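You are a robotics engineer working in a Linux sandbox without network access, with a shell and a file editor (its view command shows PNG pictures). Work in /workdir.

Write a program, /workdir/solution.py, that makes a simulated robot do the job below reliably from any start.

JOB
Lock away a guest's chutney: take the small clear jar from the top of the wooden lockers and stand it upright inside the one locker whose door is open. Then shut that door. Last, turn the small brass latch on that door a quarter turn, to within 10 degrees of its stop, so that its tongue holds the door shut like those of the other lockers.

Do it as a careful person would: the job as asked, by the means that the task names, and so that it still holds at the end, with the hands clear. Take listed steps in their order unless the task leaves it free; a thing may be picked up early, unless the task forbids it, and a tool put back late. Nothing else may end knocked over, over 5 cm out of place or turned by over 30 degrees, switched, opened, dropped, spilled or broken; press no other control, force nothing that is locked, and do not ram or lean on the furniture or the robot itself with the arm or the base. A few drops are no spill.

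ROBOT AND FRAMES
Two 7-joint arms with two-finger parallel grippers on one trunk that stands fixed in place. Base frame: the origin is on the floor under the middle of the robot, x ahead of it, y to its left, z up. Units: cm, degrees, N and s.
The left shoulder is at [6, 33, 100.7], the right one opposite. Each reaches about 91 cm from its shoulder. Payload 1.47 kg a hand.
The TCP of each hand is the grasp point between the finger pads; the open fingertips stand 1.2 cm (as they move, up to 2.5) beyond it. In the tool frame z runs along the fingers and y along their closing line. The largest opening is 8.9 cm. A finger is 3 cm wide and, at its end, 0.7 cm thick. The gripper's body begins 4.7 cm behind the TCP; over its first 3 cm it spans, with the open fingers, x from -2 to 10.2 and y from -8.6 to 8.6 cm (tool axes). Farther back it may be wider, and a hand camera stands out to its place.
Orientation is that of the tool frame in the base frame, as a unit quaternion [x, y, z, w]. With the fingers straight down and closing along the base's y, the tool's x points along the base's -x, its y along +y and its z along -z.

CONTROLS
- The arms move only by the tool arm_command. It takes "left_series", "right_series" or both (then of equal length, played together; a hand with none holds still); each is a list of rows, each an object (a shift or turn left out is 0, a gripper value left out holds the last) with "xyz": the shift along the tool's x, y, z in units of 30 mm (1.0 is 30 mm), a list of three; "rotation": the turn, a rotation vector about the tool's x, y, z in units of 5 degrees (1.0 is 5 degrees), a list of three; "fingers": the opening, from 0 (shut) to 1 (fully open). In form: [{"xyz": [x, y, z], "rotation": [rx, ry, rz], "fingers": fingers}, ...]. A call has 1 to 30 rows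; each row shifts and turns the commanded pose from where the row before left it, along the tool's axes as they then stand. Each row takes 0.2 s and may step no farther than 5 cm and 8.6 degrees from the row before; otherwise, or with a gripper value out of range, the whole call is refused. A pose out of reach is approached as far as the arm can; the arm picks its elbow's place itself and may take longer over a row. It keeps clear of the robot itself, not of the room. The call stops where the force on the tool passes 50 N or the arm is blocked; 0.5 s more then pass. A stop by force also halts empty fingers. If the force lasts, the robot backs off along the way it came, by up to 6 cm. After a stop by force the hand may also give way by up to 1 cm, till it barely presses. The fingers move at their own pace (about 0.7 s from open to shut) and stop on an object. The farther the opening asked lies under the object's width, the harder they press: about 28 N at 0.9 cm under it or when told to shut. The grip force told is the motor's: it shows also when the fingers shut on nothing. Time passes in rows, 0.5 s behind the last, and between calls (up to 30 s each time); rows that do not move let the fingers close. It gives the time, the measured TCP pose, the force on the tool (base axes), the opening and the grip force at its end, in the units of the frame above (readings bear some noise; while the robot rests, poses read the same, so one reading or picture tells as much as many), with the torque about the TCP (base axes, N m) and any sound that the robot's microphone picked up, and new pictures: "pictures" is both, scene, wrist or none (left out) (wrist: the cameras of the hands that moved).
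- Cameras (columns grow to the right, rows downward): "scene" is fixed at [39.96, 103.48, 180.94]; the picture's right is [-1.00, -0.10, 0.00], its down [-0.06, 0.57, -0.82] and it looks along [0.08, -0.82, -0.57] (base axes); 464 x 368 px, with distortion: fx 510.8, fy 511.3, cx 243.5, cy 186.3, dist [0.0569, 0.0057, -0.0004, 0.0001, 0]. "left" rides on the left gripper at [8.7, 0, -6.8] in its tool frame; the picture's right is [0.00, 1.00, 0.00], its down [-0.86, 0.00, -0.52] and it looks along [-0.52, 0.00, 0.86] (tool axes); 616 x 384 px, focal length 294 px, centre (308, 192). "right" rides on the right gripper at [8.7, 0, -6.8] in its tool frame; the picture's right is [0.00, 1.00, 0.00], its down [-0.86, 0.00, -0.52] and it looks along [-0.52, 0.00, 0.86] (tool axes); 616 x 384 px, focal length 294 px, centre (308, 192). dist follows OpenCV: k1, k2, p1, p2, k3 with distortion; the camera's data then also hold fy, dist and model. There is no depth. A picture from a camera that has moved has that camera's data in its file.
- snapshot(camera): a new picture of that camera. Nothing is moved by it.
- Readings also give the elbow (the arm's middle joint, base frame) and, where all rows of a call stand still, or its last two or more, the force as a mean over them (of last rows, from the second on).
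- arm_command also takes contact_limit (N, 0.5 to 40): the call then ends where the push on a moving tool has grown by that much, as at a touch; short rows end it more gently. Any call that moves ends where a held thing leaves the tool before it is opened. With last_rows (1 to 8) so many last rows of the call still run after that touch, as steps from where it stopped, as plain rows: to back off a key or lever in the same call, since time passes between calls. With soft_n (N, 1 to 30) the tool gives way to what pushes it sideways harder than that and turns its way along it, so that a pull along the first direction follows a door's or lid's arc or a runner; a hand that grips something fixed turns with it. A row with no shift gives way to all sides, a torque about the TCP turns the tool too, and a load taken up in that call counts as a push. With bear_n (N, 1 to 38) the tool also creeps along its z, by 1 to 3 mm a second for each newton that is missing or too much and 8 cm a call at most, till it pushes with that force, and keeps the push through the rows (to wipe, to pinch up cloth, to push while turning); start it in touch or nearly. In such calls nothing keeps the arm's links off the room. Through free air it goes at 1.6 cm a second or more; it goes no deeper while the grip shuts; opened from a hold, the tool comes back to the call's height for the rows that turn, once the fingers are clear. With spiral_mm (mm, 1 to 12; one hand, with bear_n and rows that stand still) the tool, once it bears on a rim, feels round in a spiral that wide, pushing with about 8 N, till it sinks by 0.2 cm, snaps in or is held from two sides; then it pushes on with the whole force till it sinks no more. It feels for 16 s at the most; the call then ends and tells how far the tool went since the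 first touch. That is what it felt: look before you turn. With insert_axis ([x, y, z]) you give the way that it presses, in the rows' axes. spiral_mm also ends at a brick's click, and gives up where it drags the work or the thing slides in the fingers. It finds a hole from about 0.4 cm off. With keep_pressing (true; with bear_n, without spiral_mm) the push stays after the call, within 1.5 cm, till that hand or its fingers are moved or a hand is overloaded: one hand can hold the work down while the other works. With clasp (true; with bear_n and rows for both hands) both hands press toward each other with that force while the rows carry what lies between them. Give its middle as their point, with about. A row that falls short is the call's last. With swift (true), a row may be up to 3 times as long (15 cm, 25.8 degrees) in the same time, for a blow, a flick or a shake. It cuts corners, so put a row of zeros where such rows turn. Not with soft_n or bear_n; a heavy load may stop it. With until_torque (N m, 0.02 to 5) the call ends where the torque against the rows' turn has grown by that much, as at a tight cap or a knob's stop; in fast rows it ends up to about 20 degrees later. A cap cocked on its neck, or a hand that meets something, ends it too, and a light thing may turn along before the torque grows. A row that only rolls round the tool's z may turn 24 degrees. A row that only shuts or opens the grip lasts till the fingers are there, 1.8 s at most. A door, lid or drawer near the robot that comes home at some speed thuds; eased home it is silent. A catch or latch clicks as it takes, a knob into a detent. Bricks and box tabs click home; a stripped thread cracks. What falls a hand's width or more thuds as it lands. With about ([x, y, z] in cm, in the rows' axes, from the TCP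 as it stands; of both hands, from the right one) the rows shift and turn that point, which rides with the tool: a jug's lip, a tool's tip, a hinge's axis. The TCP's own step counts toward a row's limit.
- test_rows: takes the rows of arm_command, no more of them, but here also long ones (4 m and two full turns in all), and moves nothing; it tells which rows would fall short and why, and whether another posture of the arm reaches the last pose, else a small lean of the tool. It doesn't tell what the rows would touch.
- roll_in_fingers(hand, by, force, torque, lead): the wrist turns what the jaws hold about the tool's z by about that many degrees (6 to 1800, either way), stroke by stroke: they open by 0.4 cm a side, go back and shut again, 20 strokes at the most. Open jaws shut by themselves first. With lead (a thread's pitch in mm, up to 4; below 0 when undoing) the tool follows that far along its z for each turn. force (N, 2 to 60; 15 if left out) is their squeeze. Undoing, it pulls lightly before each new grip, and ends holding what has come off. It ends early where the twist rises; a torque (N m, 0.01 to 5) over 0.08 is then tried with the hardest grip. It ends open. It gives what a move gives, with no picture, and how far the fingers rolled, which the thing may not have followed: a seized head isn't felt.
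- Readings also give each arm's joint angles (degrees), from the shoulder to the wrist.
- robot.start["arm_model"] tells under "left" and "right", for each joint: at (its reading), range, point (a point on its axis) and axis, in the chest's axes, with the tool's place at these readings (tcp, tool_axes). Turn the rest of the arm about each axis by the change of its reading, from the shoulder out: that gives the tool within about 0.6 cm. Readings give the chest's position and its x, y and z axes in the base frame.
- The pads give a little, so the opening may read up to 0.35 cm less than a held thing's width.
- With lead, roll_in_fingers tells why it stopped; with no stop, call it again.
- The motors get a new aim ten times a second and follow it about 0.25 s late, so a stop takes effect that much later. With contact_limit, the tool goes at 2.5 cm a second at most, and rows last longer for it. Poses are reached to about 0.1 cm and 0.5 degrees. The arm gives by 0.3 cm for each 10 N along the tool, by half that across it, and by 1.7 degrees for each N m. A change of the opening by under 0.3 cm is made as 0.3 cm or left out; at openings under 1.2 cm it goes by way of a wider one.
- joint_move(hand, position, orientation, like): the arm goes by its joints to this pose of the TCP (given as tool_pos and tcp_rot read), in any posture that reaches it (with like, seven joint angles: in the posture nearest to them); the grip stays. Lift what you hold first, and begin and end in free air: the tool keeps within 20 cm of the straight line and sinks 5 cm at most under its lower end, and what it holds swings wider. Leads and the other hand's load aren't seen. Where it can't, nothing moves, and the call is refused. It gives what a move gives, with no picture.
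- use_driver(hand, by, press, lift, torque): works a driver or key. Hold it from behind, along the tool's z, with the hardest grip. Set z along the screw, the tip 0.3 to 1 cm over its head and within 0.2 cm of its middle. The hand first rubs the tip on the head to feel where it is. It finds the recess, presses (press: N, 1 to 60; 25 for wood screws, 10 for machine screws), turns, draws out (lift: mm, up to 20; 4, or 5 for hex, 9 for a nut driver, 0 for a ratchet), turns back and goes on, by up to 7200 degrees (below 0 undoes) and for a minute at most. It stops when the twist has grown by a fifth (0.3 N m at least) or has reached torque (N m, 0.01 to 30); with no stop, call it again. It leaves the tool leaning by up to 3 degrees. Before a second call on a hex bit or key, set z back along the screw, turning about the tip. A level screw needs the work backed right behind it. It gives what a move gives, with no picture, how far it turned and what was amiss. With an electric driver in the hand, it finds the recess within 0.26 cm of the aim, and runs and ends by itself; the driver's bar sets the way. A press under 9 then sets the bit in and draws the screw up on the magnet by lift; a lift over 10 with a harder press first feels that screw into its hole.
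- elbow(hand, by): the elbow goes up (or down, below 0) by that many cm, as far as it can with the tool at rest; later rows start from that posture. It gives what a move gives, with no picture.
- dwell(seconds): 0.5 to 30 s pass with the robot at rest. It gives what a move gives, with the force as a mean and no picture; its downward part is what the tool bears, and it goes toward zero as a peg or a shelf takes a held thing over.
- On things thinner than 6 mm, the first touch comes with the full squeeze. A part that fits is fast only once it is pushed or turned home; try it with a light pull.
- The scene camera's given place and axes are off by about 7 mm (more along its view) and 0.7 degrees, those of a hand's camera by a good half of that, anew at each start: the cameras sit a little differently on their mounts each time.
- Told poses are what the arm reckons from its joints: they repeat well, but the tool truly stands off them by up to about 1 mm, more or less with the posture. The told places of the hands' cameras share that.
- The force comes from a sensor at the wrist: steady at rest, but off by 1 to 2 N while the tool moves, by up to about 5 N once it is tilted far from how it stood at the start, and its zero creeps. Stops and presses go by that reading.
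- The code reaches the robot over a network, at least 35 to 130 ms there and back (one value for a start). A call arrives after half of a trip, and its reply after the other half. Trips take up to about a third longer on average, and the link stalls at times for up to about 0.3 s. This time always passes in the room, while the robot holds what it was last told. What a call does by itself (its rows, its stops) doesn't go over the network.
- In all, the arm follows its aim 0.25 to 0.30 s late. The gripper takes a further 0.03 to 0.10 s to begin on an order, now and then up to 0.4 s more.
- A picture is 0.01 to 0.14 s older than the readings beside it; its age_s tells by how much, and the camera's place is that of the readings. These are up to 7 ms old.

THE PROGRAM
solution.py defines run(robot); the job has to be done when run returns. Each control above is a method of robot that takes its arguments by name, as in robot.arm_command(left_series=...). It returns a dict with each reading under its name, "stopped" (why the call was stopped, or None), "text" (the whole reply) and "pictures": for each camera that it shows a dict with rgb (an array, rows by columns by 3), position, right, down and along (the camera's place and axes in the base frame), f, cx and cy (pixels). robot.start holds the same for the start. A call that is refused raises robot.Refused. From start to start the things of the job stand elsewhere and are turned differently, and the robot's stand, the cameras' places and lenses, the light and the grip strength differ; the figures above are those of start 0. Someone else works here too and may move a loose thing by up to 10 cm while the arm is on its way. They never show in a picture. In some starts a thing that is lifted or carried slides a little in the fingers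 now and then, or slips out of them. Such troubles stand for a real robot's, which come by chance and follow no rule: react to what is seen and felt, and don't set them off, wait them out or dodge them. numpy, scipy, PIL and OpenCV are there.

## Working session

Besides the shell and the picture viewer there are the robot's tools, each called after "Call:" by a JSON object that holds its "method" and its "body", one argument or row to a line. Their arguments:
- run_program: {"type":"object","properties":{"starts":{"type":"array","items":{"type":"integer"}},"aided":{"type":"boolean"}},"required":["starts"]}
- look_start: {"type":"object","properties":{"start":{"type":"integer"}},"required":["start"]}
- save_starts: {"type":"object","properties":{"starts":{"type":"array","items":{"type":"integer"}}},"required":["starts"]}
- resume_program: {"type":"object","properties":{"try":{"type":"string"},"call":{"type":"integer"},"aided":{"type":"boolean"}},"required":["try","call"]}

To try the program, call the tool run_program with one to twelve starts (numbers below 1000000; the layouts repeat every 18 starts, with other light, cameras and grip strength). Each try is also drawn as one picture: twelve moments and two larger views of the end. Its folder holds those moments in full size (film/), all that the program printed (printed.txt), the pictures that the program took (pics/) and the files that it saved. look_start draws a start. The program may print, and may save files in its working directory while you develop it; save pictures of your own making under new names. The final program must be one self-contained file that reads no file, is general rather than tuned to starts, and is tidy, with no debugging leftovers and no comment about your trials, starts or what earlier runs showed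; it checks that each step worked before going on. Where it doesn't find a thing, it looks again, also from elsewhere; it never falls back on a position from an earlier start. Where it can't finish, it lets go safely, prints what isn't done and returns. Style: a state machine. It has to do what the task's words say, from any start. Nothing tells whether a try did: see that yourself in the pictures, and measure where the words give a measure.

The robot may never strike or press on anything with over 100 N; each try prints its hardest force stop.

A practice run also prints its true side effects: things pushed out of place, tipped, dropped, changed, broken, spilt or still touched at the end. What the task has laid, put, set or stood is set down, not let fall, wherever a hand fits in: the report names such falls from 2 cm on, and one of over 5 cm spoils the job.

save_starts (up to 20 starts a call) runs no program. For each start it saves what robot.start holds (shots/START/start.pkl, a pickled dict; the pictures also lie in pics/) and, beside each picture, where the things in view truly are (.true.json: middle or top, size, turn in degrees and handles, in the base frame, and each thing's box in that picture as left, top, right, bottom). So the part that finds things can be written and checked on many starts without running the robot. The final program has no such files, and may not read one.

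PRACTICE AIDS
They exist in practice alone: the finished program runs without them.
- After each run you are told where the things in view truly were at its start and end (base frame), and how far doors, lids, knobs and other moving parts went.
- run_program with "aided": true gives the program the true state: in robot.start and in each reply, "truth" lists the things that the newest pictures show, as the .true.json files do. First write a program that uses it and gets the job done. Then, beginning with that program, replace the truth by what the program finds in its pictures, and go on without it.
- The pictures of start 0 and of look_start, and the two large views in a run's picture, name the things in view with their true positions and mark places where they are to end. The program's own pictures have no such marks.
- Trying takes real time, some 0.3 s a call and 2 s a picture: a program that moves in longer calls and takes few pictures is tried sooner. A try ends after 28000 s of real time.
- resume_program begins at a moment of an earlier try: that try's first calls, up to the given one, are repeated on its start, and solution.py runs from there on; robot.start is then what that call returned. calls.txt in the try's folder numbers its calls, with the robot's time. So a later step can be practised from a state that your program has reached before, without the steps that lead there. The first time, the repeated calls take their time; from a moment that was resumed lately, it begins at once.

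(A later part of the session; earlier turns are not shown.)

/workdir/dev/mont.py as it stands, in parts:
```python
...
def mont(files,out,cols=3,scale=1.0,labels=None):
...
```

```bash
cd /workdir; ls runs/007_start1 runs/007_start1/pics runs/007_start1/film; cat runs/007_start1/printed.txt; cat dev/lib.py dev/tr.py dev/kin.py dev/tri.py dev/ov3.py dev/mont.py dev/plantest.py
```

```text
runs/007_start1:
calls.txt
film
film.png
log.pkl
pics
printed.txt
solution.py

runs/007_start1/film:
00_0s.png
01_16s.png
02_31s.png
03_44s.png
04_56s.png
05_73s.png
06_80s.png
07_85s.png
08_93s.png
09_104s.png
10_125s.png
11_133s.png

runs/007_start1/pics:
000_left.json
000_left.png
000_right.json
000_right.png
000_scene.json
000_scene.png
018_right.json
018_right.png
021_right.json
021_right.png
023_right.json
023_right.png
025_right.json
025_right.png
027_right.json
027_right.png
031_right.json
031_right.png
034_right.json
034_right.png
035_scene.json
035_scene.png
039_right.json
039_right.png
041_right.json
041_right.png
044_right.json
044_right.png
050_right.json
050_right.png
052_right.json
052_right.png
055_right.json
055_right.png
056_scene.json
056_scene.png
070_left.json
070_left.png
074_scene.json
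074_scene.png
076_scene.json
076_scene.png
078_scene.json
078_scene.png
080_scene.json
080_scene.png
082_scene.json
082_scene.png
084_scene.json
084_scene.png
086_scene.json
086_scene.png
088_left.json
088_left.png
090_left.json
090_left.png
091_scene.json
091_scene.png
106_right.json
106_right.png
108_right.json
108_right.png
110_right.json
110_right.png
112_right.json
112_right.png
115_right.json
115_right.png
117_right.json
117_right.png
119_right.json
119_right.png
121_right.json
121_right.png
123_right.json
123_right.png
126_right.json
126_right.png
128_right.json
128_right.png
130_right.json
130_right.png
132_right.json
132_right.png
134_right.json
134_right.png
138_right.json
138_right.png
139_scene.json
139_scene.png
plan right [11.43 31.94  3.2  11.29 -1.75  1.53  0.39] [ 42.64   4.36 -22.38 104.3  -25.55  15.56  30.86] 6.319538903604582 2.6220546722412106
got [ 40.3   4.3 -20.  104.4 -25.9  15.4  31.1] (array([2.62]), array([3.54]))
jar [ 22.6 -24.7 105.6]
  err [-0.07  0.06  0.1 ] [ 38.3  10.  -19.2 100.4 -21.5  13.5  27.9] 8.88 [-0.1, 0.3, 0.3] 22.5
jar [ 22.6 -24.7 105.6]
  err [ 0.02 -0.03 -0.07] [ 36.2  16.2 -18.2  95.7 -18.2  12.1  26.1] 8.88 [-0.2, -0.3, 0.3] 23.7
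jar [ 22.6 -24.7 105.6]
  err [ 0.02 -0.08  0.09] [ 32.6  22.  -15.3  90.3 -14.5  11.2  22.7] 8.88 [-0.2, 0.2, 0.5] 24.7
jar [ 22.6 -24.7 105.6]
  err [-0.    0.05 -0.2 ] [ 30.1  28.4 -13.2  83.7 -12.4  11.4  21.2] 8.88 [-0.3, 0.3, 0.0] 25.9
time: 28.7
left_tool_pos: [6.01, 59.61, 140.69]
left_tcp_rot: [0.868, -0.465, -0.082, -0.153]
left_contact_force: [0.7, -0.5, -0.4]
left_mean force: [0.53, -0.47, -0.43]
left_torque: [0.09, 0.1, 0.03]
left_opening: 8.88
left_grasp_force: 0.1
left_joint angles: [-84.3, -19.9, -2.4, 59.8, -2.3, 120.1, -144.6]
left_elbow: [5.3, 27.98, 130.0]
right_tool_pos: [79.31, -6.8, 111.59]
right_tcp_rot: [0.871, 0.087, 0.482, -0.049]
right_contact_force: [-0.2, -0.2, 0.1]
right_mean force: [-0.09, -0.01, 0.29]
right_torque: [0.0, 0.01, 0.02]
right_opening: 6.11
right_grasp_force: 27.4
right_joint angles: [30.2, 28.4, -13.4, 83.8, -12.4, 11.3, 21.3]
right_elbow: [22.49, -24.82, 124.02]
right joints allow a turn about the tool's z of: [200.0, -220.0]
chest position: [-0.01, 0.01, 100.7]
chest axes: [[1.0, 0.0, 0.0], [0.0, 1.0, 0.0], [0.0, 0.0, 1.0]]
  err [0.03 0.04 0.04] [ 29.1  27.5 -11.8  79.8 -11.3  16.1  19.3] 6.11 [-0.3, 0.2, -1.5] 29.7
weight [-0.25  0.17 -1.61]
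  err [-0.06  0.06 -0.02] [ 32.2  20.7 -14.3  87.7 -14.4  15.   22. ] 6.11 [0.0, 0.0, -1.2] 32.1
  err [-0.03  0.06  0.16] [ 56.4  -9.5  -9.  124.5 -70.8  39.8  91.7] 6.11 [-0.1, 0.1, -1.1] 37.5
  err [ 0.18 -0.01 -0.1 ] [  58.7   17.8  -12.8  128.9 -110.2   35.5  144. ] 6.11 [-0.2, 0.1, -1.4] 41.7
  err [ 0.02 -0.07  0.  ] [  44.    41.5  -15.5   95.2 -110.2   19.1  136.7] 6.11 [-0.1, 0.1, -1.2] 44.3
STOPPED arm_command stopped in row 18 (right hand): the force on the tool changed by as much as was asked; the commanded pose now lies on the row's line, as far along as the tool got
stopped in row 18 (right hand): the force on the tool changed by as much as was asked; the commanded pose now lies on the row's line, as far along as the tool got
time: 49.6
left_tool_pos: [6.01, 59.61, 140.69]
left_tcp_rot: [0.868, -0.465, -0.082, -0.153]
left_contact_force: [0.7, -0.5, -0.3]
left_torque: [0.09, 0.1, 0.04]
left_opening: 8.88
left_grasp_force: 0.1
left_joint angles: [-84.3, -19.9, -2.4, 59.8, -2.3, 120.1, -144.6]
left_elbow: [5.3, 27.98, 130.0]
right_tool_pos: [68.0, 1.37, 79.64]
right_tcp_rot: [0.873, 0.023, 0.487, -0.015]
right_contact_force: [0.5, 0.0, 0.4]
right_torque: [-0.01, 0.08, 0.03]
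right_opening: 6.11
right_grasp_force: 27.6
right_joint angles: [43.5, 45.3, -14.1, 93.7, -114.9, 21.3, 142.3]
right_elbow: [24.61, -17.1, 117.69]
right joints allow a turn about the tool's z of: [40.0, -360.0]
chest position: [-0.01, 0.01, 100.7]
chest axes: [[1.0, 0.0, 0.0], [0.0, 1.0, 0.0], [0.0, 0.0, 1.0]]
stopped in row 18 (right hand): the force on the tool changed by as much as was asked; the commanded pose now lies on the row's line, as far along as the tool got
down [ 0.01 -0.05 -0.1 ] [0.7  0.04 2.03]
  err [-0.09  0.02 -0.05] [  48.1   31.3  -14.   108.8 -112.9   25.   140.2] 8.84 [-0.2, 0.0, 0.2] 53.8
  err [0.02 0.09 0.1 ] [  55.5   14.2   -9.7  129.6 -107.    35.4  139.5] 8.84 [-0.2, -0.1, 0.1] 56.0
plan left [ 17.84 -17.34 -20.44  29.73  41.13 -34.02] [-35.72  -7.17  12.09 123.39  47.51 104.23 -98.25] 5.100028048799777 3.3780046463012696
got [-38.2  -7.   14.3 123.2  47.5 104.8 -98.5] (array([3.38]), array([2.84]))
  err [ 0.12 -0.06 -0.  ] [-35.  -10.5  17.1 130.5  51.2  98.4 -98.5] 0.0 [-2.1, 0.6, 1.2] 76.2
  err [ 0.    0.03 -0.06] [-28.1 -17.8  18.3 137.8  60.7  89.6 -92.2] 0.0 [-2.1, 1.0, 1.0] 78.2
door 78.1 78.92857142857143
  err [ 0.01  0.05 -0.03] [-25.2 -27.3  22.6 144.7  70.6  79.3 -83.1] 0.0 [-2.1, 1.3, 0.8] 80.0
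door 66.0 66.78571428571428
  err [-0.06  0.01 -0.06] [-22.  -34.4  29.8 148.5  81.   66.3 -73.1] 0.0 [-1.6, 1.4, 0.3] 81.8
door 53.8 54.642857142857146
  err [ 0.06 -0.06  0.09] [-21.9 -36.9  40.5 147.2  88.8  52.4 -62.4] 0.0 [-1.3, 1.9, 0.0] 83.6
door 41.3 42.5
  err [-0.03 -0.    0.04] [-24.4 -35.3  52.2 142.7  92.6  37.4 -50.8] 0.0 [-1.4, 1.8, -0.1] 85.4
door 29.5 30.35714285714286
  err [-0.01 -0.04 -0.06] [-34.  -32.9  67.2 135.7  89.2  24.4 -35.1] 0.0 [-1.1, 1.8, -0.4] 87.2
door 17.2 18.214285714285722
  err [ 0.06  0.06 -0.04] [-48.5 -37.   81.  128.6  78.6  20.6 -12.6] 0.0 [-0.5, 1.8, -0.8] 89.0
door 4.8 6.071428571428569
STOPPED arm_command stopped in row 9 (left hand): the force on the tool changed by as much as was asked; the commanded pose now lies on the row's line, as far along as the tool got
stopped in row 9 (left hand): the force on the tool changed by as much as was asked; the commanded pose now lies on the row's line, as far along as the tool got
time: 91.4
left_tool_pos: [54.53, 0.9, 103.32]
left_tcp_rot: [0.905, 0.09, 0.366, 0.196]
left_contact_force: [-0.8, 1.7, -0.8]
left_torque: [-0.23, -0.1, -0.2]
left_opening: 0.0
left_grasp_force: 22.3
left_joint angles: [-53.7, -39.9, 84.4, 125.7, 75.7, 21.3, -5.6]
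left_elbow: [-0.69, 15.1, 123.51]
right_tool_pos: [26.37, -50.06, 140.65]
right_tcp_rot: [-0.004, 0.985, -0.111, 0.131]
right_contact_force: [0.1, 0.2, 0.1]
right_torque: [-0.02, 0.02, 0.0]
right_opening: 8.84
right_grasp_force: 0.1
right_joint angles: [-39.4, -19.8, -0.2, 59.7, -0.2, 120.2, 139.7]
right_elbow: [2.1, -29.81, 130.02]
left joints allow a turn about the tool's z of: [250.0, -180.0]
chest position: [-0.01, 0.02, 100.7]
chest axes: [[1.0, 0.0, 0.0], [0.0, 1.0, -0.0001], [0.0, 0.0001, 1.0]]
stopped in row 9 (left hand): the force on the tool changed by as much as was asked; the commanded pose now lies on the row's line, as far along as the tool got
shut [-0.31  0.1  -0.06]
door -0.0
  err [0.02 0.02 0.04] [-34.3 -51.   66.7 135.6  67.3  29.9   7.8] 0.0 [-0.3, 1.7, -0.9] 93.0
door -0.0
plan right [-0.    0.26  6.98] [ -20.64   18.99   72.27  155.18 -132.64   91.27  154.16] 5.343405889911523 3.2478862762451173
got [ -19.    18.    70.9  154.9 -131.7   90.5  154.5] (array([3.25]), array([3.32]))
  err [-0.07  0.03  0.04] [ -19.1   20.7   65.5  151.  -138.3   88.3  153.1] 3.04 [-1.0, 0.3, 0.5] 111.8
  err [ 0.   -0.01 -0.08] [ -18.5   24.4   60.5  146.1 -143.5   86.1  150.4] 3.04 [-0.3, 0.2, 0.3] 114.0
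time: 115.8
left_tool_pos: [19.23, 55.98, 140.58]
left_tcp_rot: [0.817, 0.55, 0.157, -0.076]
left_contact_force: [0.5, 0.2, -0.6]
left_mean force: [0.52, 0.1, -0.65]
left_torque: [-0.01, 0.05, 0.02]
left_opening: 0.0
left_grasp_force: 22.8
left_joint angles: [-61.3, -20.4, 0.5, 60.6, 0.5, 119.7, 7.5]
left_elbow: [3.5, 28.39, 130.0]
right_tool_pos: [54.23, -8.86, 92.5]
right_tcp_rot: [0.707, 0.003, 0.707, 0.0]
right_contact_force: [-1.3, -0.8, 0.0]
right_mean force: [-1.1, -0.62, 0.32]
right_torque: [-0.03, -0.03, -0.01]
right_opening: 0.67
right_grasp_force: 27.2
right_joint angles: [-18.5, 24.4, 60.5, 146.2, -143.4, 86.1, 150.4]
right_elbow: [21.1, -33.19, 126.29]
right joints allow a turn about the tool's z of: [60.0, -330.0]
chest position: [-0.01, 0.01, 100.7]
chest axes: [[1.0, 0.0, 0.0], [0.0, 1.0, 0.0], [0.0, 0.0, 1.0]]
10 None [-0.8, -2.2, -2.8] [0.02, 0.22, -0.04] 0.67
80.2 -0.0
20 None [-0.6, -2.4, -7.1] [0.01, 0.17, -0.01] 0.67
70.0 0.1
30 None [-3.3, -4.5, -6.6] [0.02, 0.22, 0.0] 0.67
59.9 -0.0
40 None [-0.1, -3.4, -9.1] [0.02, 0.27, -0.1] 0.67
50.3 -0.0
50 None [-1.7, -5.2, -8.3] [0.02, 0.27, -0.12] 0.67
40.0 -0.0
60 None [-1.7, -6.1, -9.5] [0.01, 0.3, -0.12] 0.67
30.1 -0.0
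70 None [-0.6, -6.9, -9.4] [0.02, 0.34, -0.06] 0.67
20.0 0.0
80 None [-2.1, -8.7, -8.4] [0.0, 0.32, -0.08] 0.67
10.4 -0.0
90 None [-2.7, -10.0, -8.1] [0.19, 0.26, -0.29] 0.71
-0.0 -0.0
STOPPED arm_command stopped in row 2 (right hand): the torque grew by the amount asked; the commanded pose is now the measured one
100 stopped in row 2 (right hand): the torque grew by the amount asked; the commanded pose is now the measured one [-1.0, -2.0, 0.3] [0.13, 0.17, -0.08] 0.71
-0.0 -0.0
import sys,glob,time; sys.path.insert(0,'/workdir/dev')
from tr import *
for f in sorted(glob.glob('/workdir/src/[a-z]_*.py')): exec(compile(open(f).read(),f,'exec'))
np.set_printoptions(precision=1,suppress=True,linewidth=200)
def true_lockers(T):
    return Lockers(*lock_pose(T),0,T['room one locker door']['now'])
import json,pickle,glob,numpy as np
def truth(i):
    T={}
    for c in ['scene','left','right']:
        for t in json.load(open(f'/workdir/shots/{i}/pics/000_{c}.true.json'))['things']:
            T.setdefault(t['name'],t)
    return T
def start(i): return pickle.load(open(f'/workdir/shots/{i}/start.pkl','rb'))
if __name__=='__main__':
  for i in range(18):
    T=truth(i); s=start(i)
    print('==',i,s['left_tool_pos'],s['right_tool_pos'],s['chest position'],'cam',s['pictures']['scene']['position'])
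    for n,t in T.items():
        if 'drawer' in n or 'key' in n: continue
        if 'door' in n or 'latch' in n:
            if t['now']==0: continue
        print('   ',{k:v for k,v in t.items() if k not in('box','moves','tilt')})
def lock_pose(T):
    d=T['room one locker door']; v=np.array(d['centre'][:2])-d['pivot'][:2]
    yaw=np.degrees(np.arctan2(v[1],v[0]))-(np.degrees(np.arctan2(-14.8,1.0))-d['now'])
    return np.array([d['pivot'][0],d['pivot'][1],(round(yaw/5)*5+180)%360-180])
import numpy as np, cv2
from scipy.spatial.transform import Rotation as Rot
def unit(v): v=np.asarray(v,float); return v/np.linalg.norm(v)
def rotm(axis,deg): return cv2.Rodrigues(unit(axis)*np.radians(deg))[0]
class Arm:
    def __init__(s,start,side):
        m=start['arm_model'][side]; s.side=side
        C=np.array(start['chest axes'],float).T; c=np.array(start['chest position'],float)
        s.q0=np.array(m['at'],float); s.lim=np.array(m['range'],float)
        s.P=np.array(m['point'])@C.T+c; s.A=np.array([unit(a) for a in m['axis']])@C.T
        s.tcp=C@np.array(m['tcp'])+c; s.R0=Rot.from_matrix(C@np.array(m['tool_axes']).T).as_matrix()
    def frames(s,q):
        R=np.eye(3);t=np.zeros(3);out=[];P=[];A=[]
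        for i in range(7):
            P.append(R@s.P[i]+t);A.append(R@s.A[i])
            r=cv2.Rodrigues(s.A[i]*np.radians(q[i]-s.q0[i]))[0]
            t=R@(s.P[i]-r@s.P[i])+t;R=R@r;out.append((R,t))
        return out,np.array(P),np.array(A)
    def fk(s,q):
        f,P,A=s.frames(q);R,t=f[-1]
        return R@s.tcp+t,R@s.R0
    def ik(s,p,Rg,q,it=100):
        q=np.array(q,float)
        for _ in range(it):
            f,P,A=s.frames(q);R,t=f[-1];x=R@s.tcp+t
            e=np.r_[p-x,30*Rot.from_matrix(Rg@(R@s.R0).T).as_rotvec()]
            if np.linalg.norm(e)<0.01: return q
            J=np.vstack([np.cross(A,x-P).T,30*A.T])
            d=J.T@np.linalg.solve(J@J.T+4*np.eye(6),e)
            d*=min(1,0.3/np.abs(d).max())
            q=np.clip(q+np.degrees(d),s.lim[:,0]+2,s.lim[:,1]-2)
        return None
def project(cam,P):
    P=np.atleast_2d(P)-np.array(cam['position'])
    z=P@np.array(cam['along']);x=P@np.array(cam['right'])/z;y=P@np.array(cam['down'])/z
    if cam.get('dist') is not None:
        k1,k2,p1,p2,k3=cam['dist'];r=x*x+y*y;g=1+k1*r+k2*r*r+k3*r**3
        x,y=x*g+2*p1*x*y+p2*(r+2*x*x),y*g+p1*(r+2*y*y)+2*p2*x*y
    return np.c_[cam['f']*x+cam['cx'],cam.get('fy',cam['f'])*y+cam['cy']],z
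def ray(cam,u,v):
    x=(u-cam['cx'])/cam['f'];y=(v-cam['cy'])/cam.get('fy',cam['f'])
    if cam.get('dist') is not None:
        x,y=cv2.undistortPoints(np.array([[[x,y]]],float),np.eye(3),np.array(cam['dist'],float))[0,0]
    return unit(x*np.array(cam['right'])+y*np.array(cam['down'])+np.array(cam['along']))
def frame(z,x):
    z=unit(z);x=unit(np.array(x,float)-np.dot(x,z)*z);return np.c_[x,np.cross(z,x),z]
import sys; sys.path.insert(0,'dev')
from kin import *; from tr import *; import pickle
def onplane(cam,u,v,ax,val):
    d=ray(cam,u,v); c=np.array(cam['position']); return c+d*(val-c[ax])/d[ax]
def tri(obs):
    A=np.zeros((3,3));b=np.zeros(3)
    for cam,u,v in obs:
        d=ray(cam,u,v);M=np.eye(3)-np.outer(d,d);A+=M;b+=M@np.array(cam['position'])
    return np.linalg.solve(A,b)
import sys; sys.path.insert(0,'dev')
from kin import *; from mont import mont; import pickle
from tr import *
def W(pose,P): return np.atleast_2d(P)@rotm([0,0,1],pose[2]).T+[pose[0],pose[1],0] if pose[2] else np.atleast_2d(P)+[pose[0],pose[1],0]
def boxedges(x0,x1,y0,y1,z0,z1):
    E=[]
    for y in(y0,y1):
        for z in(z0,z1):E.append([[x0,y,z],[x1,y,z]])
    for x in(x0,x1):
        for z in(z0,z1):E.append([[x,y0,z],[x,y1,z]])
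        for y in(y0,y1):E.append([[x,y,z0],[x,y,z1]])
    return np.array(E,float)
def drawE(im,cam,E,S,col):
    for a,b in E:
        uv,z=project(cam,a+np.linspace(0,1,40)[:,None]*(b-a)); uv=((uv+.5)*S-.5)[(z>3)&(np.abs(uv).max(1)<900)]
        if len(uv)>1: cv2.polylines(im,[(uv*16).astype(np.int32)],False,col,1,cv2.LINE_AA,4)
def up(cam,S,g=0.6): 
    im=(255*(cam['rgb'][...,::-1]/255.)**g).astype(np.uint8); return cv2.resize(im,None,fx=S,fy=S,interpolation=cv2.INTER_CUBIC)
def ov(cam,pose,S=2,ang=85):
    im=up(cam,S)
    for b,col in [((2.2,28,-91,1,0,105.6),(0,255,0)),((0,2,-59.6,-30,73,104.6),(255,255,0)),((0,2,-29.6,0,41,72.6),(255,255,0)),((12,28,-85,-42,109,146),(255,0,255))]:
        drawE(im,cam,W(pose,boxedges(*b).reshape(-1,3)).reshape(-1,2,3),S,col)
    drawE(im,cam,W(pose,boxedges(0,2,-29.6,0,73,104.6).reshape(-1,3)@rotm([0,0,-1],ang).T).reshape(-1,2,3),S,(0,255,255))
    return im
if __name__=='__main__':
    ims=[]
    for i,c in((2,'left'),(0,'right'),(3,'scene'),(7,'scene')):
        ims.append(ov(start(i)['pictures'][c],lock_pose(truth(i)),1.5 if c!='scene' else 2))
    mont(ims,'dev/a.png',2)
import cv2, numpy as np, sys
def mont(files,out,cols=3,scale=1.0,labels=None):
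    ims=[cv2.imread(f) if isinstance(f,str) else f for f in files]
    ims=[cv2.resize(i,None,fx=scale,fy=scale,interpolation=cv2.INTER_CUBIC if scale>1 else cv2.INTER_AREA) for i in ims]
    h=max(i.shape[0] for i in ims); w=max(i.shape[1] for i in ims)
    rows=(len(ims)+cols-1)//cols
    M=np.zeros((rows*h,cols*w,3),np.uint8)
    for k,i in enumerate(ims):
        i=i.copy()
        if labels: cv2.putText(i,str(labels[k]),(4,16),cv2.FONT_HERSHEY_SIMPLEX,0.55,(0,255,255),2)
        M[k//cols*h:k//cols*h+i.shape[0],k%cols*w:k%cols*w+i.shape[1]]=i
    cv2.imwrite(out,M)
if __name__=='__main__':
    mont(sys.argv[4:],sys.argv[1],int(sys.argv[2]),float(sys.argv[3]),[f[-40:] for f in sys.argv[4:]])
exec(open('/workdir/dev/lib.py').read())
rng=np.random.default_rng(0)
for i in map(int,sys.argv[1:]):
    s=start(i);T=truth(i);L=true_lockers(T);arms={h:Arm(s,h) for h in HANDS}
    jar=L.from_base(T['chutney jar']['centre']);jar[2]=TOP_Z
    th=()
    if 'jackfruit tin' in T: t=L.from_base(T['jackfruit tin']['centre']); th=((t[0],t[1],TOP_Z,TIN_RADIUS+.3,TIN_HEIGHT),)
    rest={h:rest_posture(arms[h],L,arms[h].home) for h in HANDS}
    print('==',i,lock_pose(T),jar,np.array(th)[...,:2],'rest',[r[0] for r in rest.values()])
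    for h in HANDS:
        o=HANDS[h=='left']; c,r=arms[o].balls(rest[o][None],np.vstack([PALM,finger_balls(8.9)]))
        sp=Space(L,th,(c[0],r)); a=arms[h]
        def mk(c):
            f=fetch_legs(sp,jar,c[:,0],c[:,1]); return f+stow_legs(sp,f[-1].poses[:,-1],*c[:,1:].T)
        def mk2(c):
            roll=180*np.round(c[:,2]); f=fetch_legs(sp,jar,c[:,0],c[:,1],roll); return f+shift_legs(sp,f[-1].poses[:,-1],c[:,1],roll,*c[:,3:].T)
        shut=replace(sp,lockers=replace(L,swing=0.))
        for name,m,b,l,spc in (('stow',mk,STOW_BOUNDS,stow_liking,sp),('shift',mk2,SHIFT_BOUNDS,lambda c:shift_liking(c,th),sp),('shut',lambda c:shut_legs(sp,c),SHUT_BOUNDS,shut_liking,sp),('latch',lambda c:latch_legs(shut,(LATCH_Y,LATCH_Z),c),LATCH_BOUNDS,latch_liking,shut)):
            t=time.time(); P=search(a,a.home,m,b,l,rng,1.2); t=time.time()-t
            if P:
                t2=time.time(); r=route(a,spc,a.home,P[0].q,rng); t2=time.time()-t2
                print('  ',h,name,'%.1fs'%t,'cost %.1f clr %.1f'%(P[0].cost,P[0].clearance),P[0].choices,P[0].q,'route',r and len(r),'%.1fs'%t2)
            
```

```bash
cd /workdir/runs/007_start1/pics; python3 ../../../dev/mont.py ../../../dev/a.png 3 1.0 018_right.png 023_right.png 027_right.png 031_right.png 034_right.png 039_right.png 041_right.png 044_right.png 050_right.png 052_right.png 055_right.png 070_left.png; python3 ../../../dev/mont.py ../../../dev/b.png 3 1.0 088_left.png 090_left.png 106_right.png 108_right.png 110_right.png 112_right.png 121_right.png 132_right.png 138_right.png 035_scene.png 056_scene.png 139_scene.png
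```

```text
(no output)
```

View /workdir/dev/a.png

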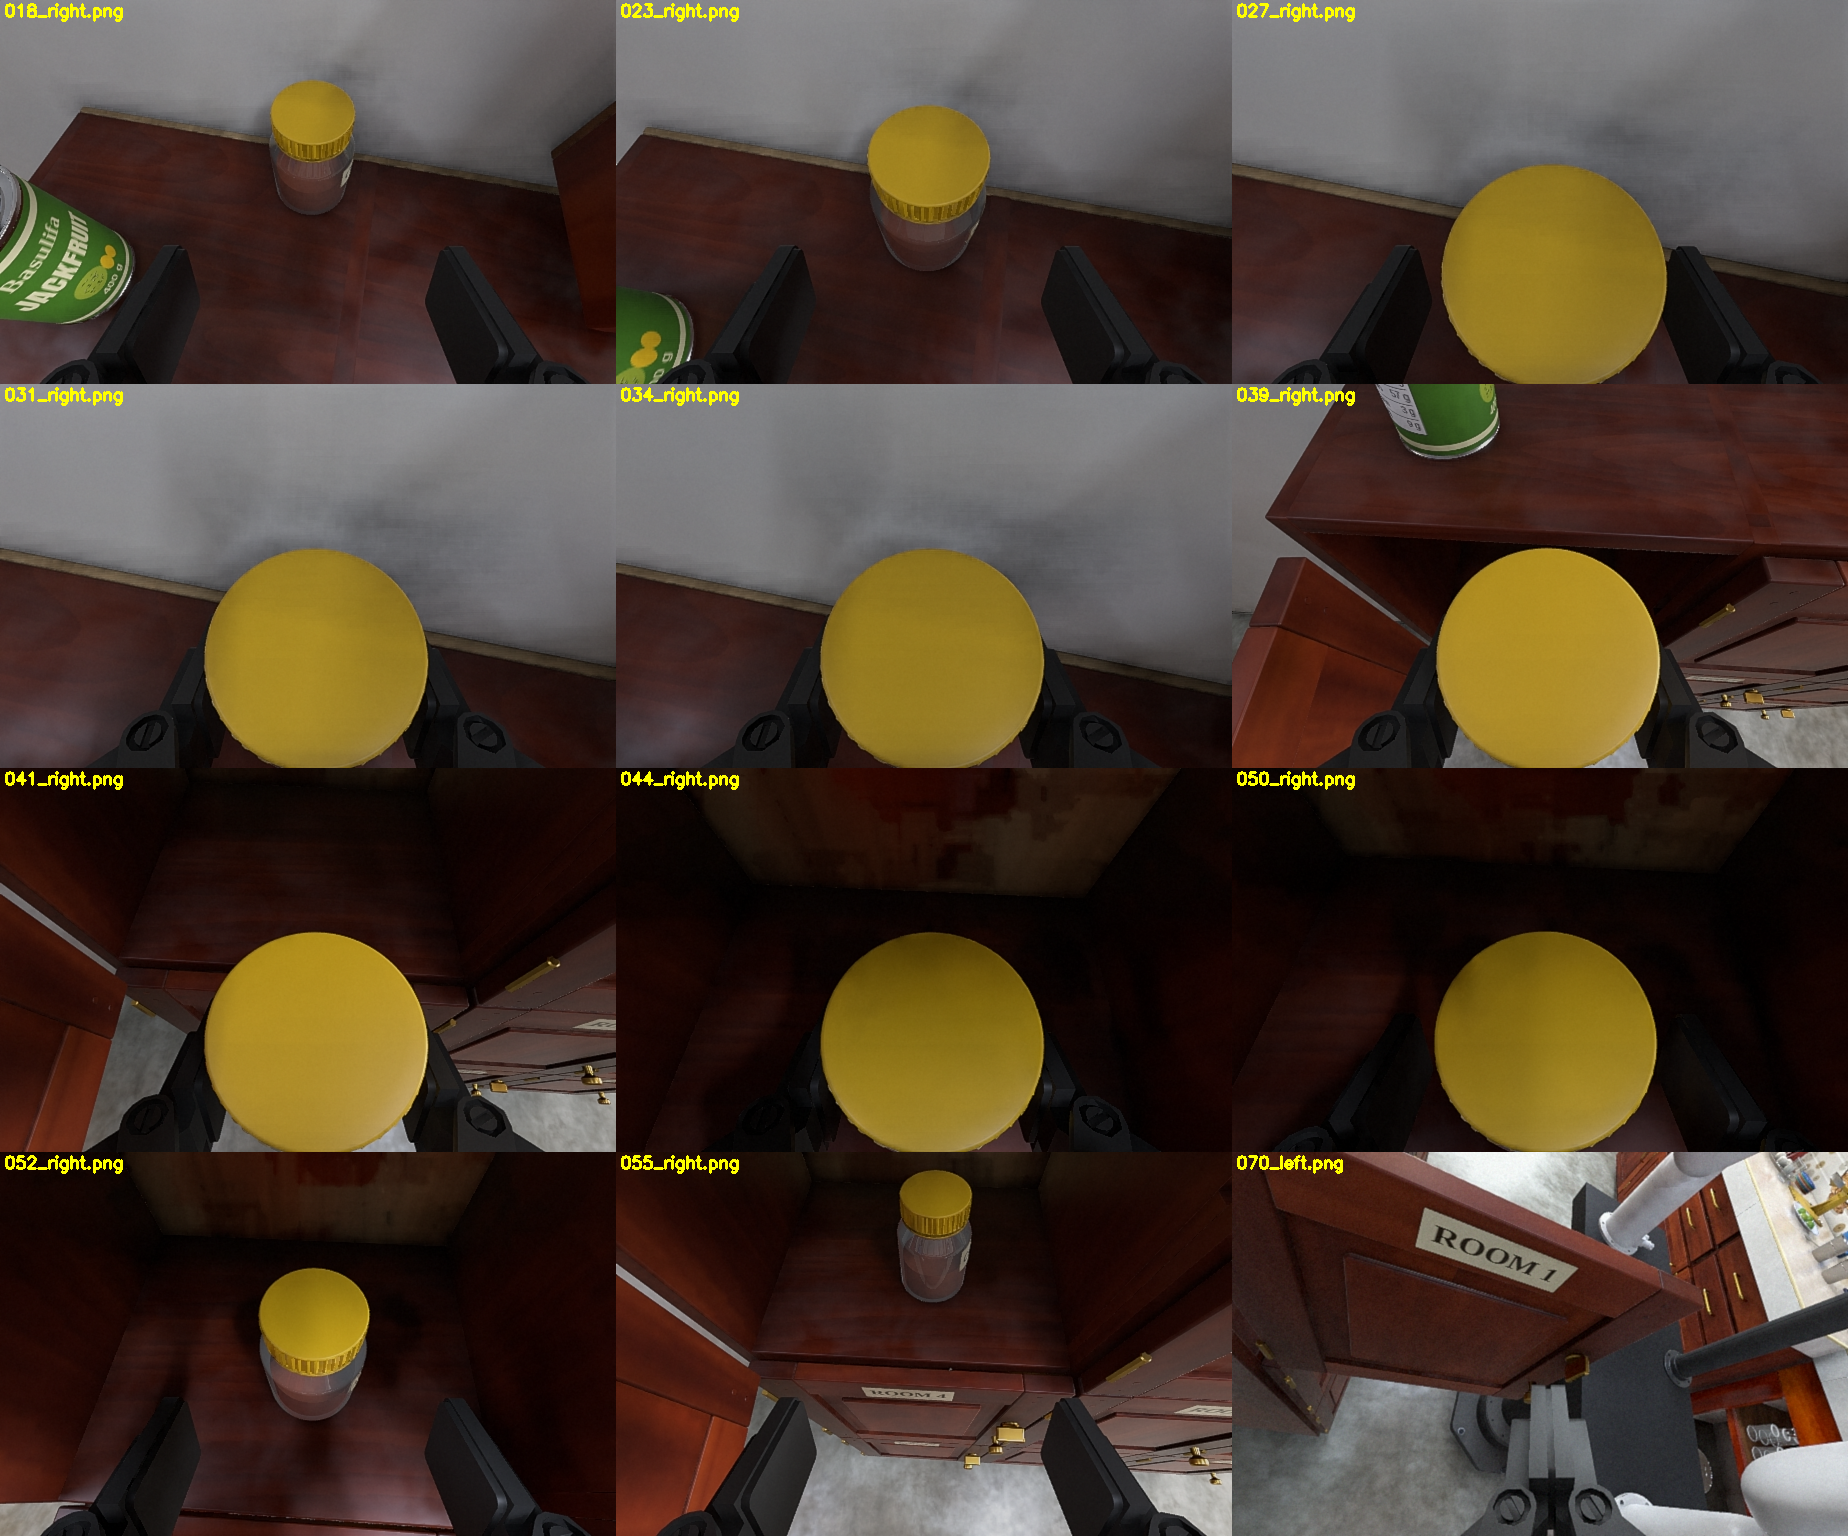

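View /workdir/dev/b.png

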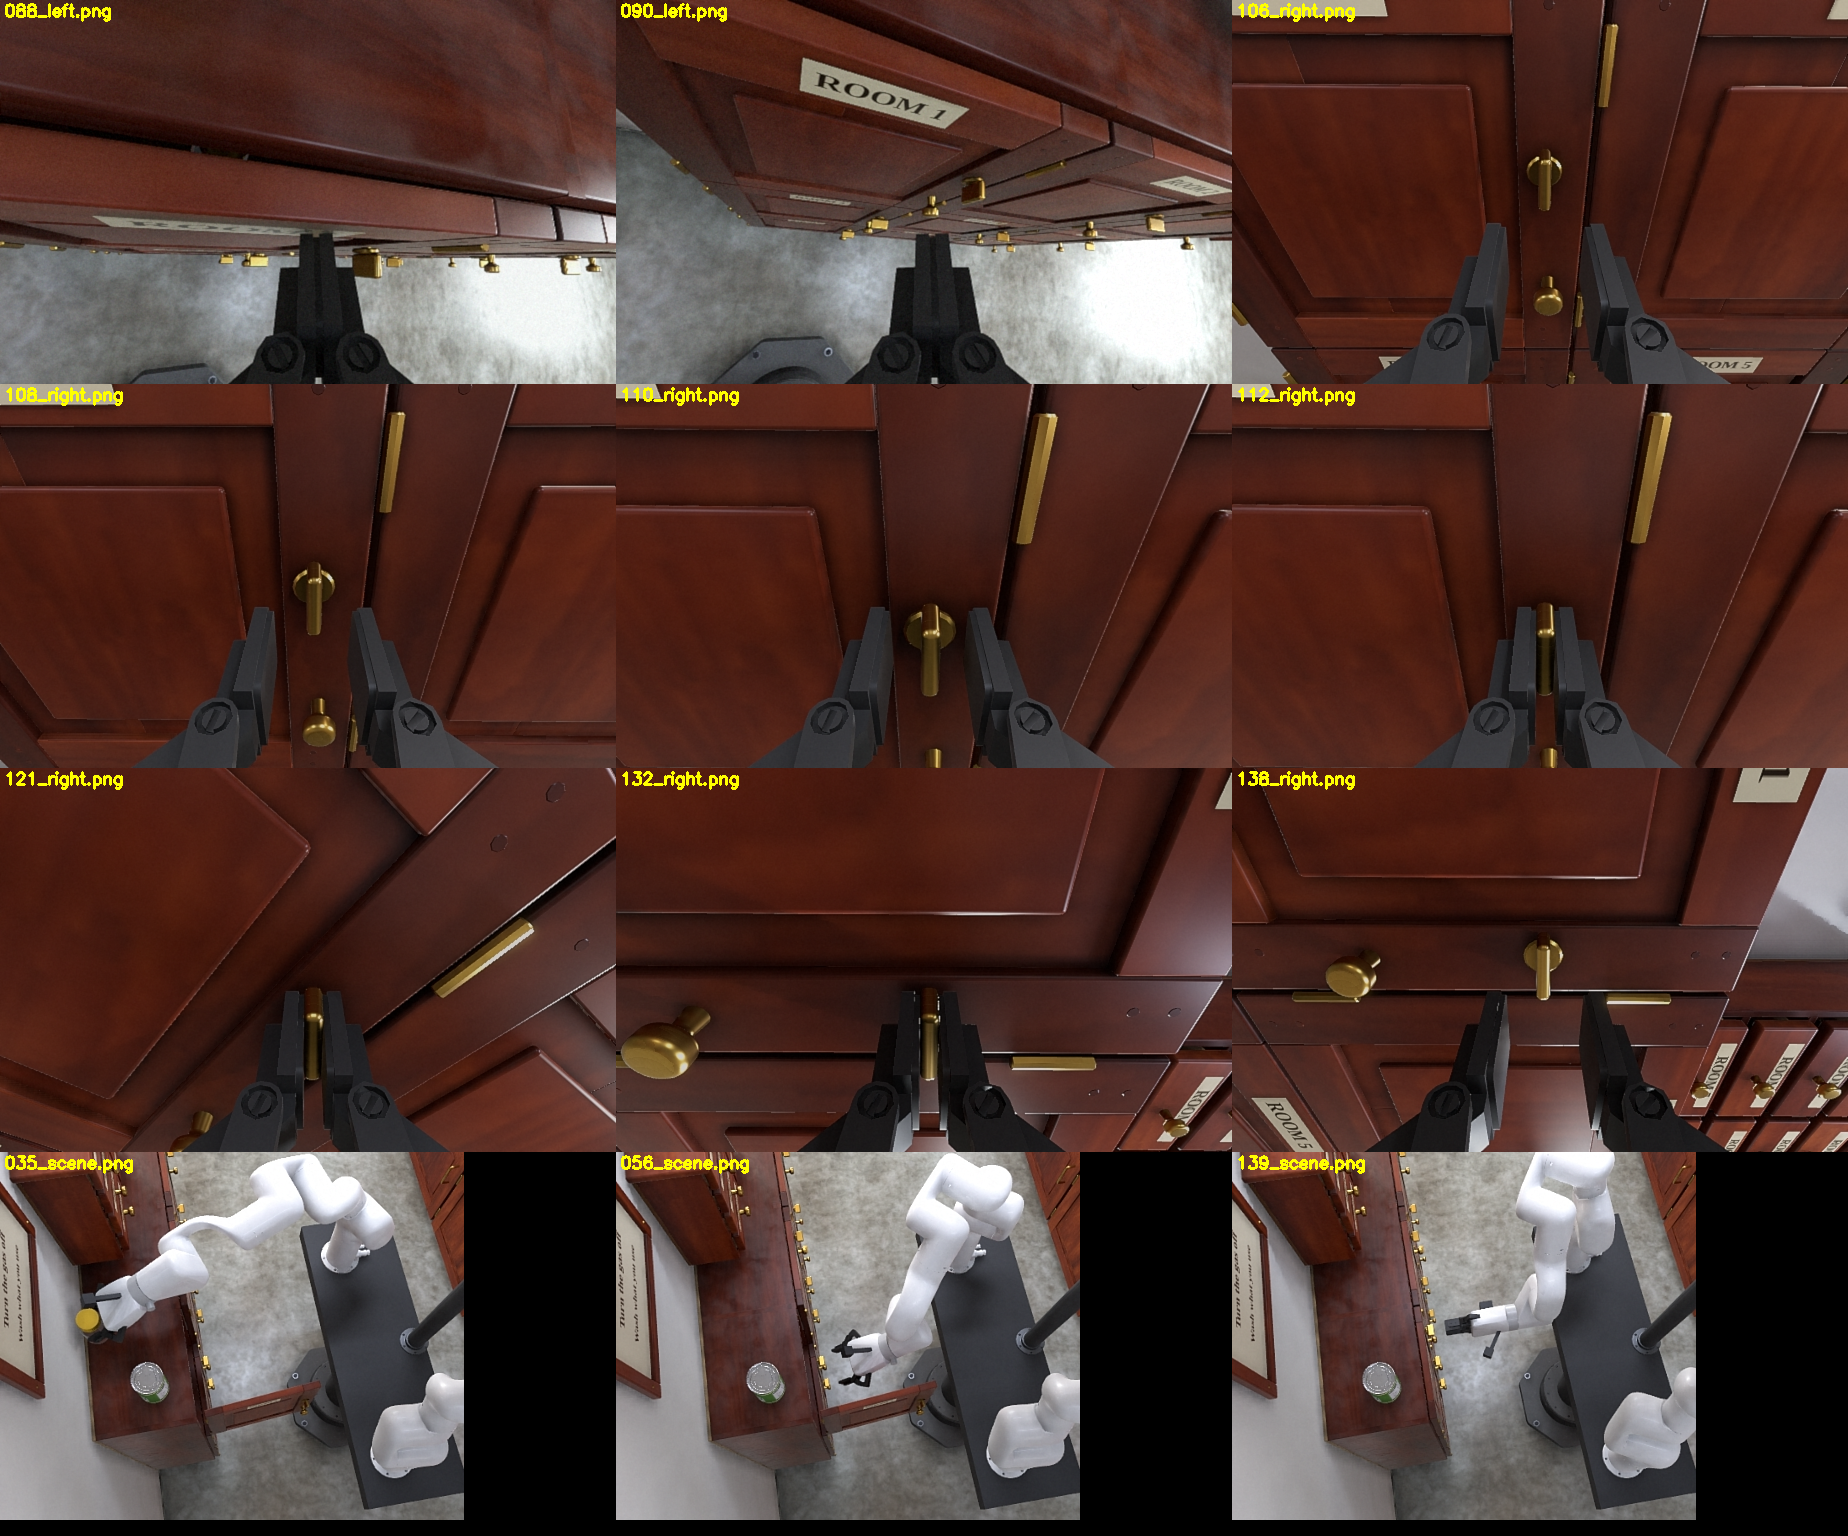

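```bash
cd /workdir; python3 - <<'E'
import sys; sys.path.insert(0,'dev')
from mont import mont
mont([f'shots/{i}/pics/000_scene.png' for i in range(18)],'dev/a.png',5,0.85,list(range(18)))
mont([f'shots/{i}/pics/000_{c}.png' for i in range(18) for c in ('left','right')],'dev/b.png',6,0.52,[f'{i}{c}' for i in range(18) for c in 'lr'])
E
```

```text
(no output)
```

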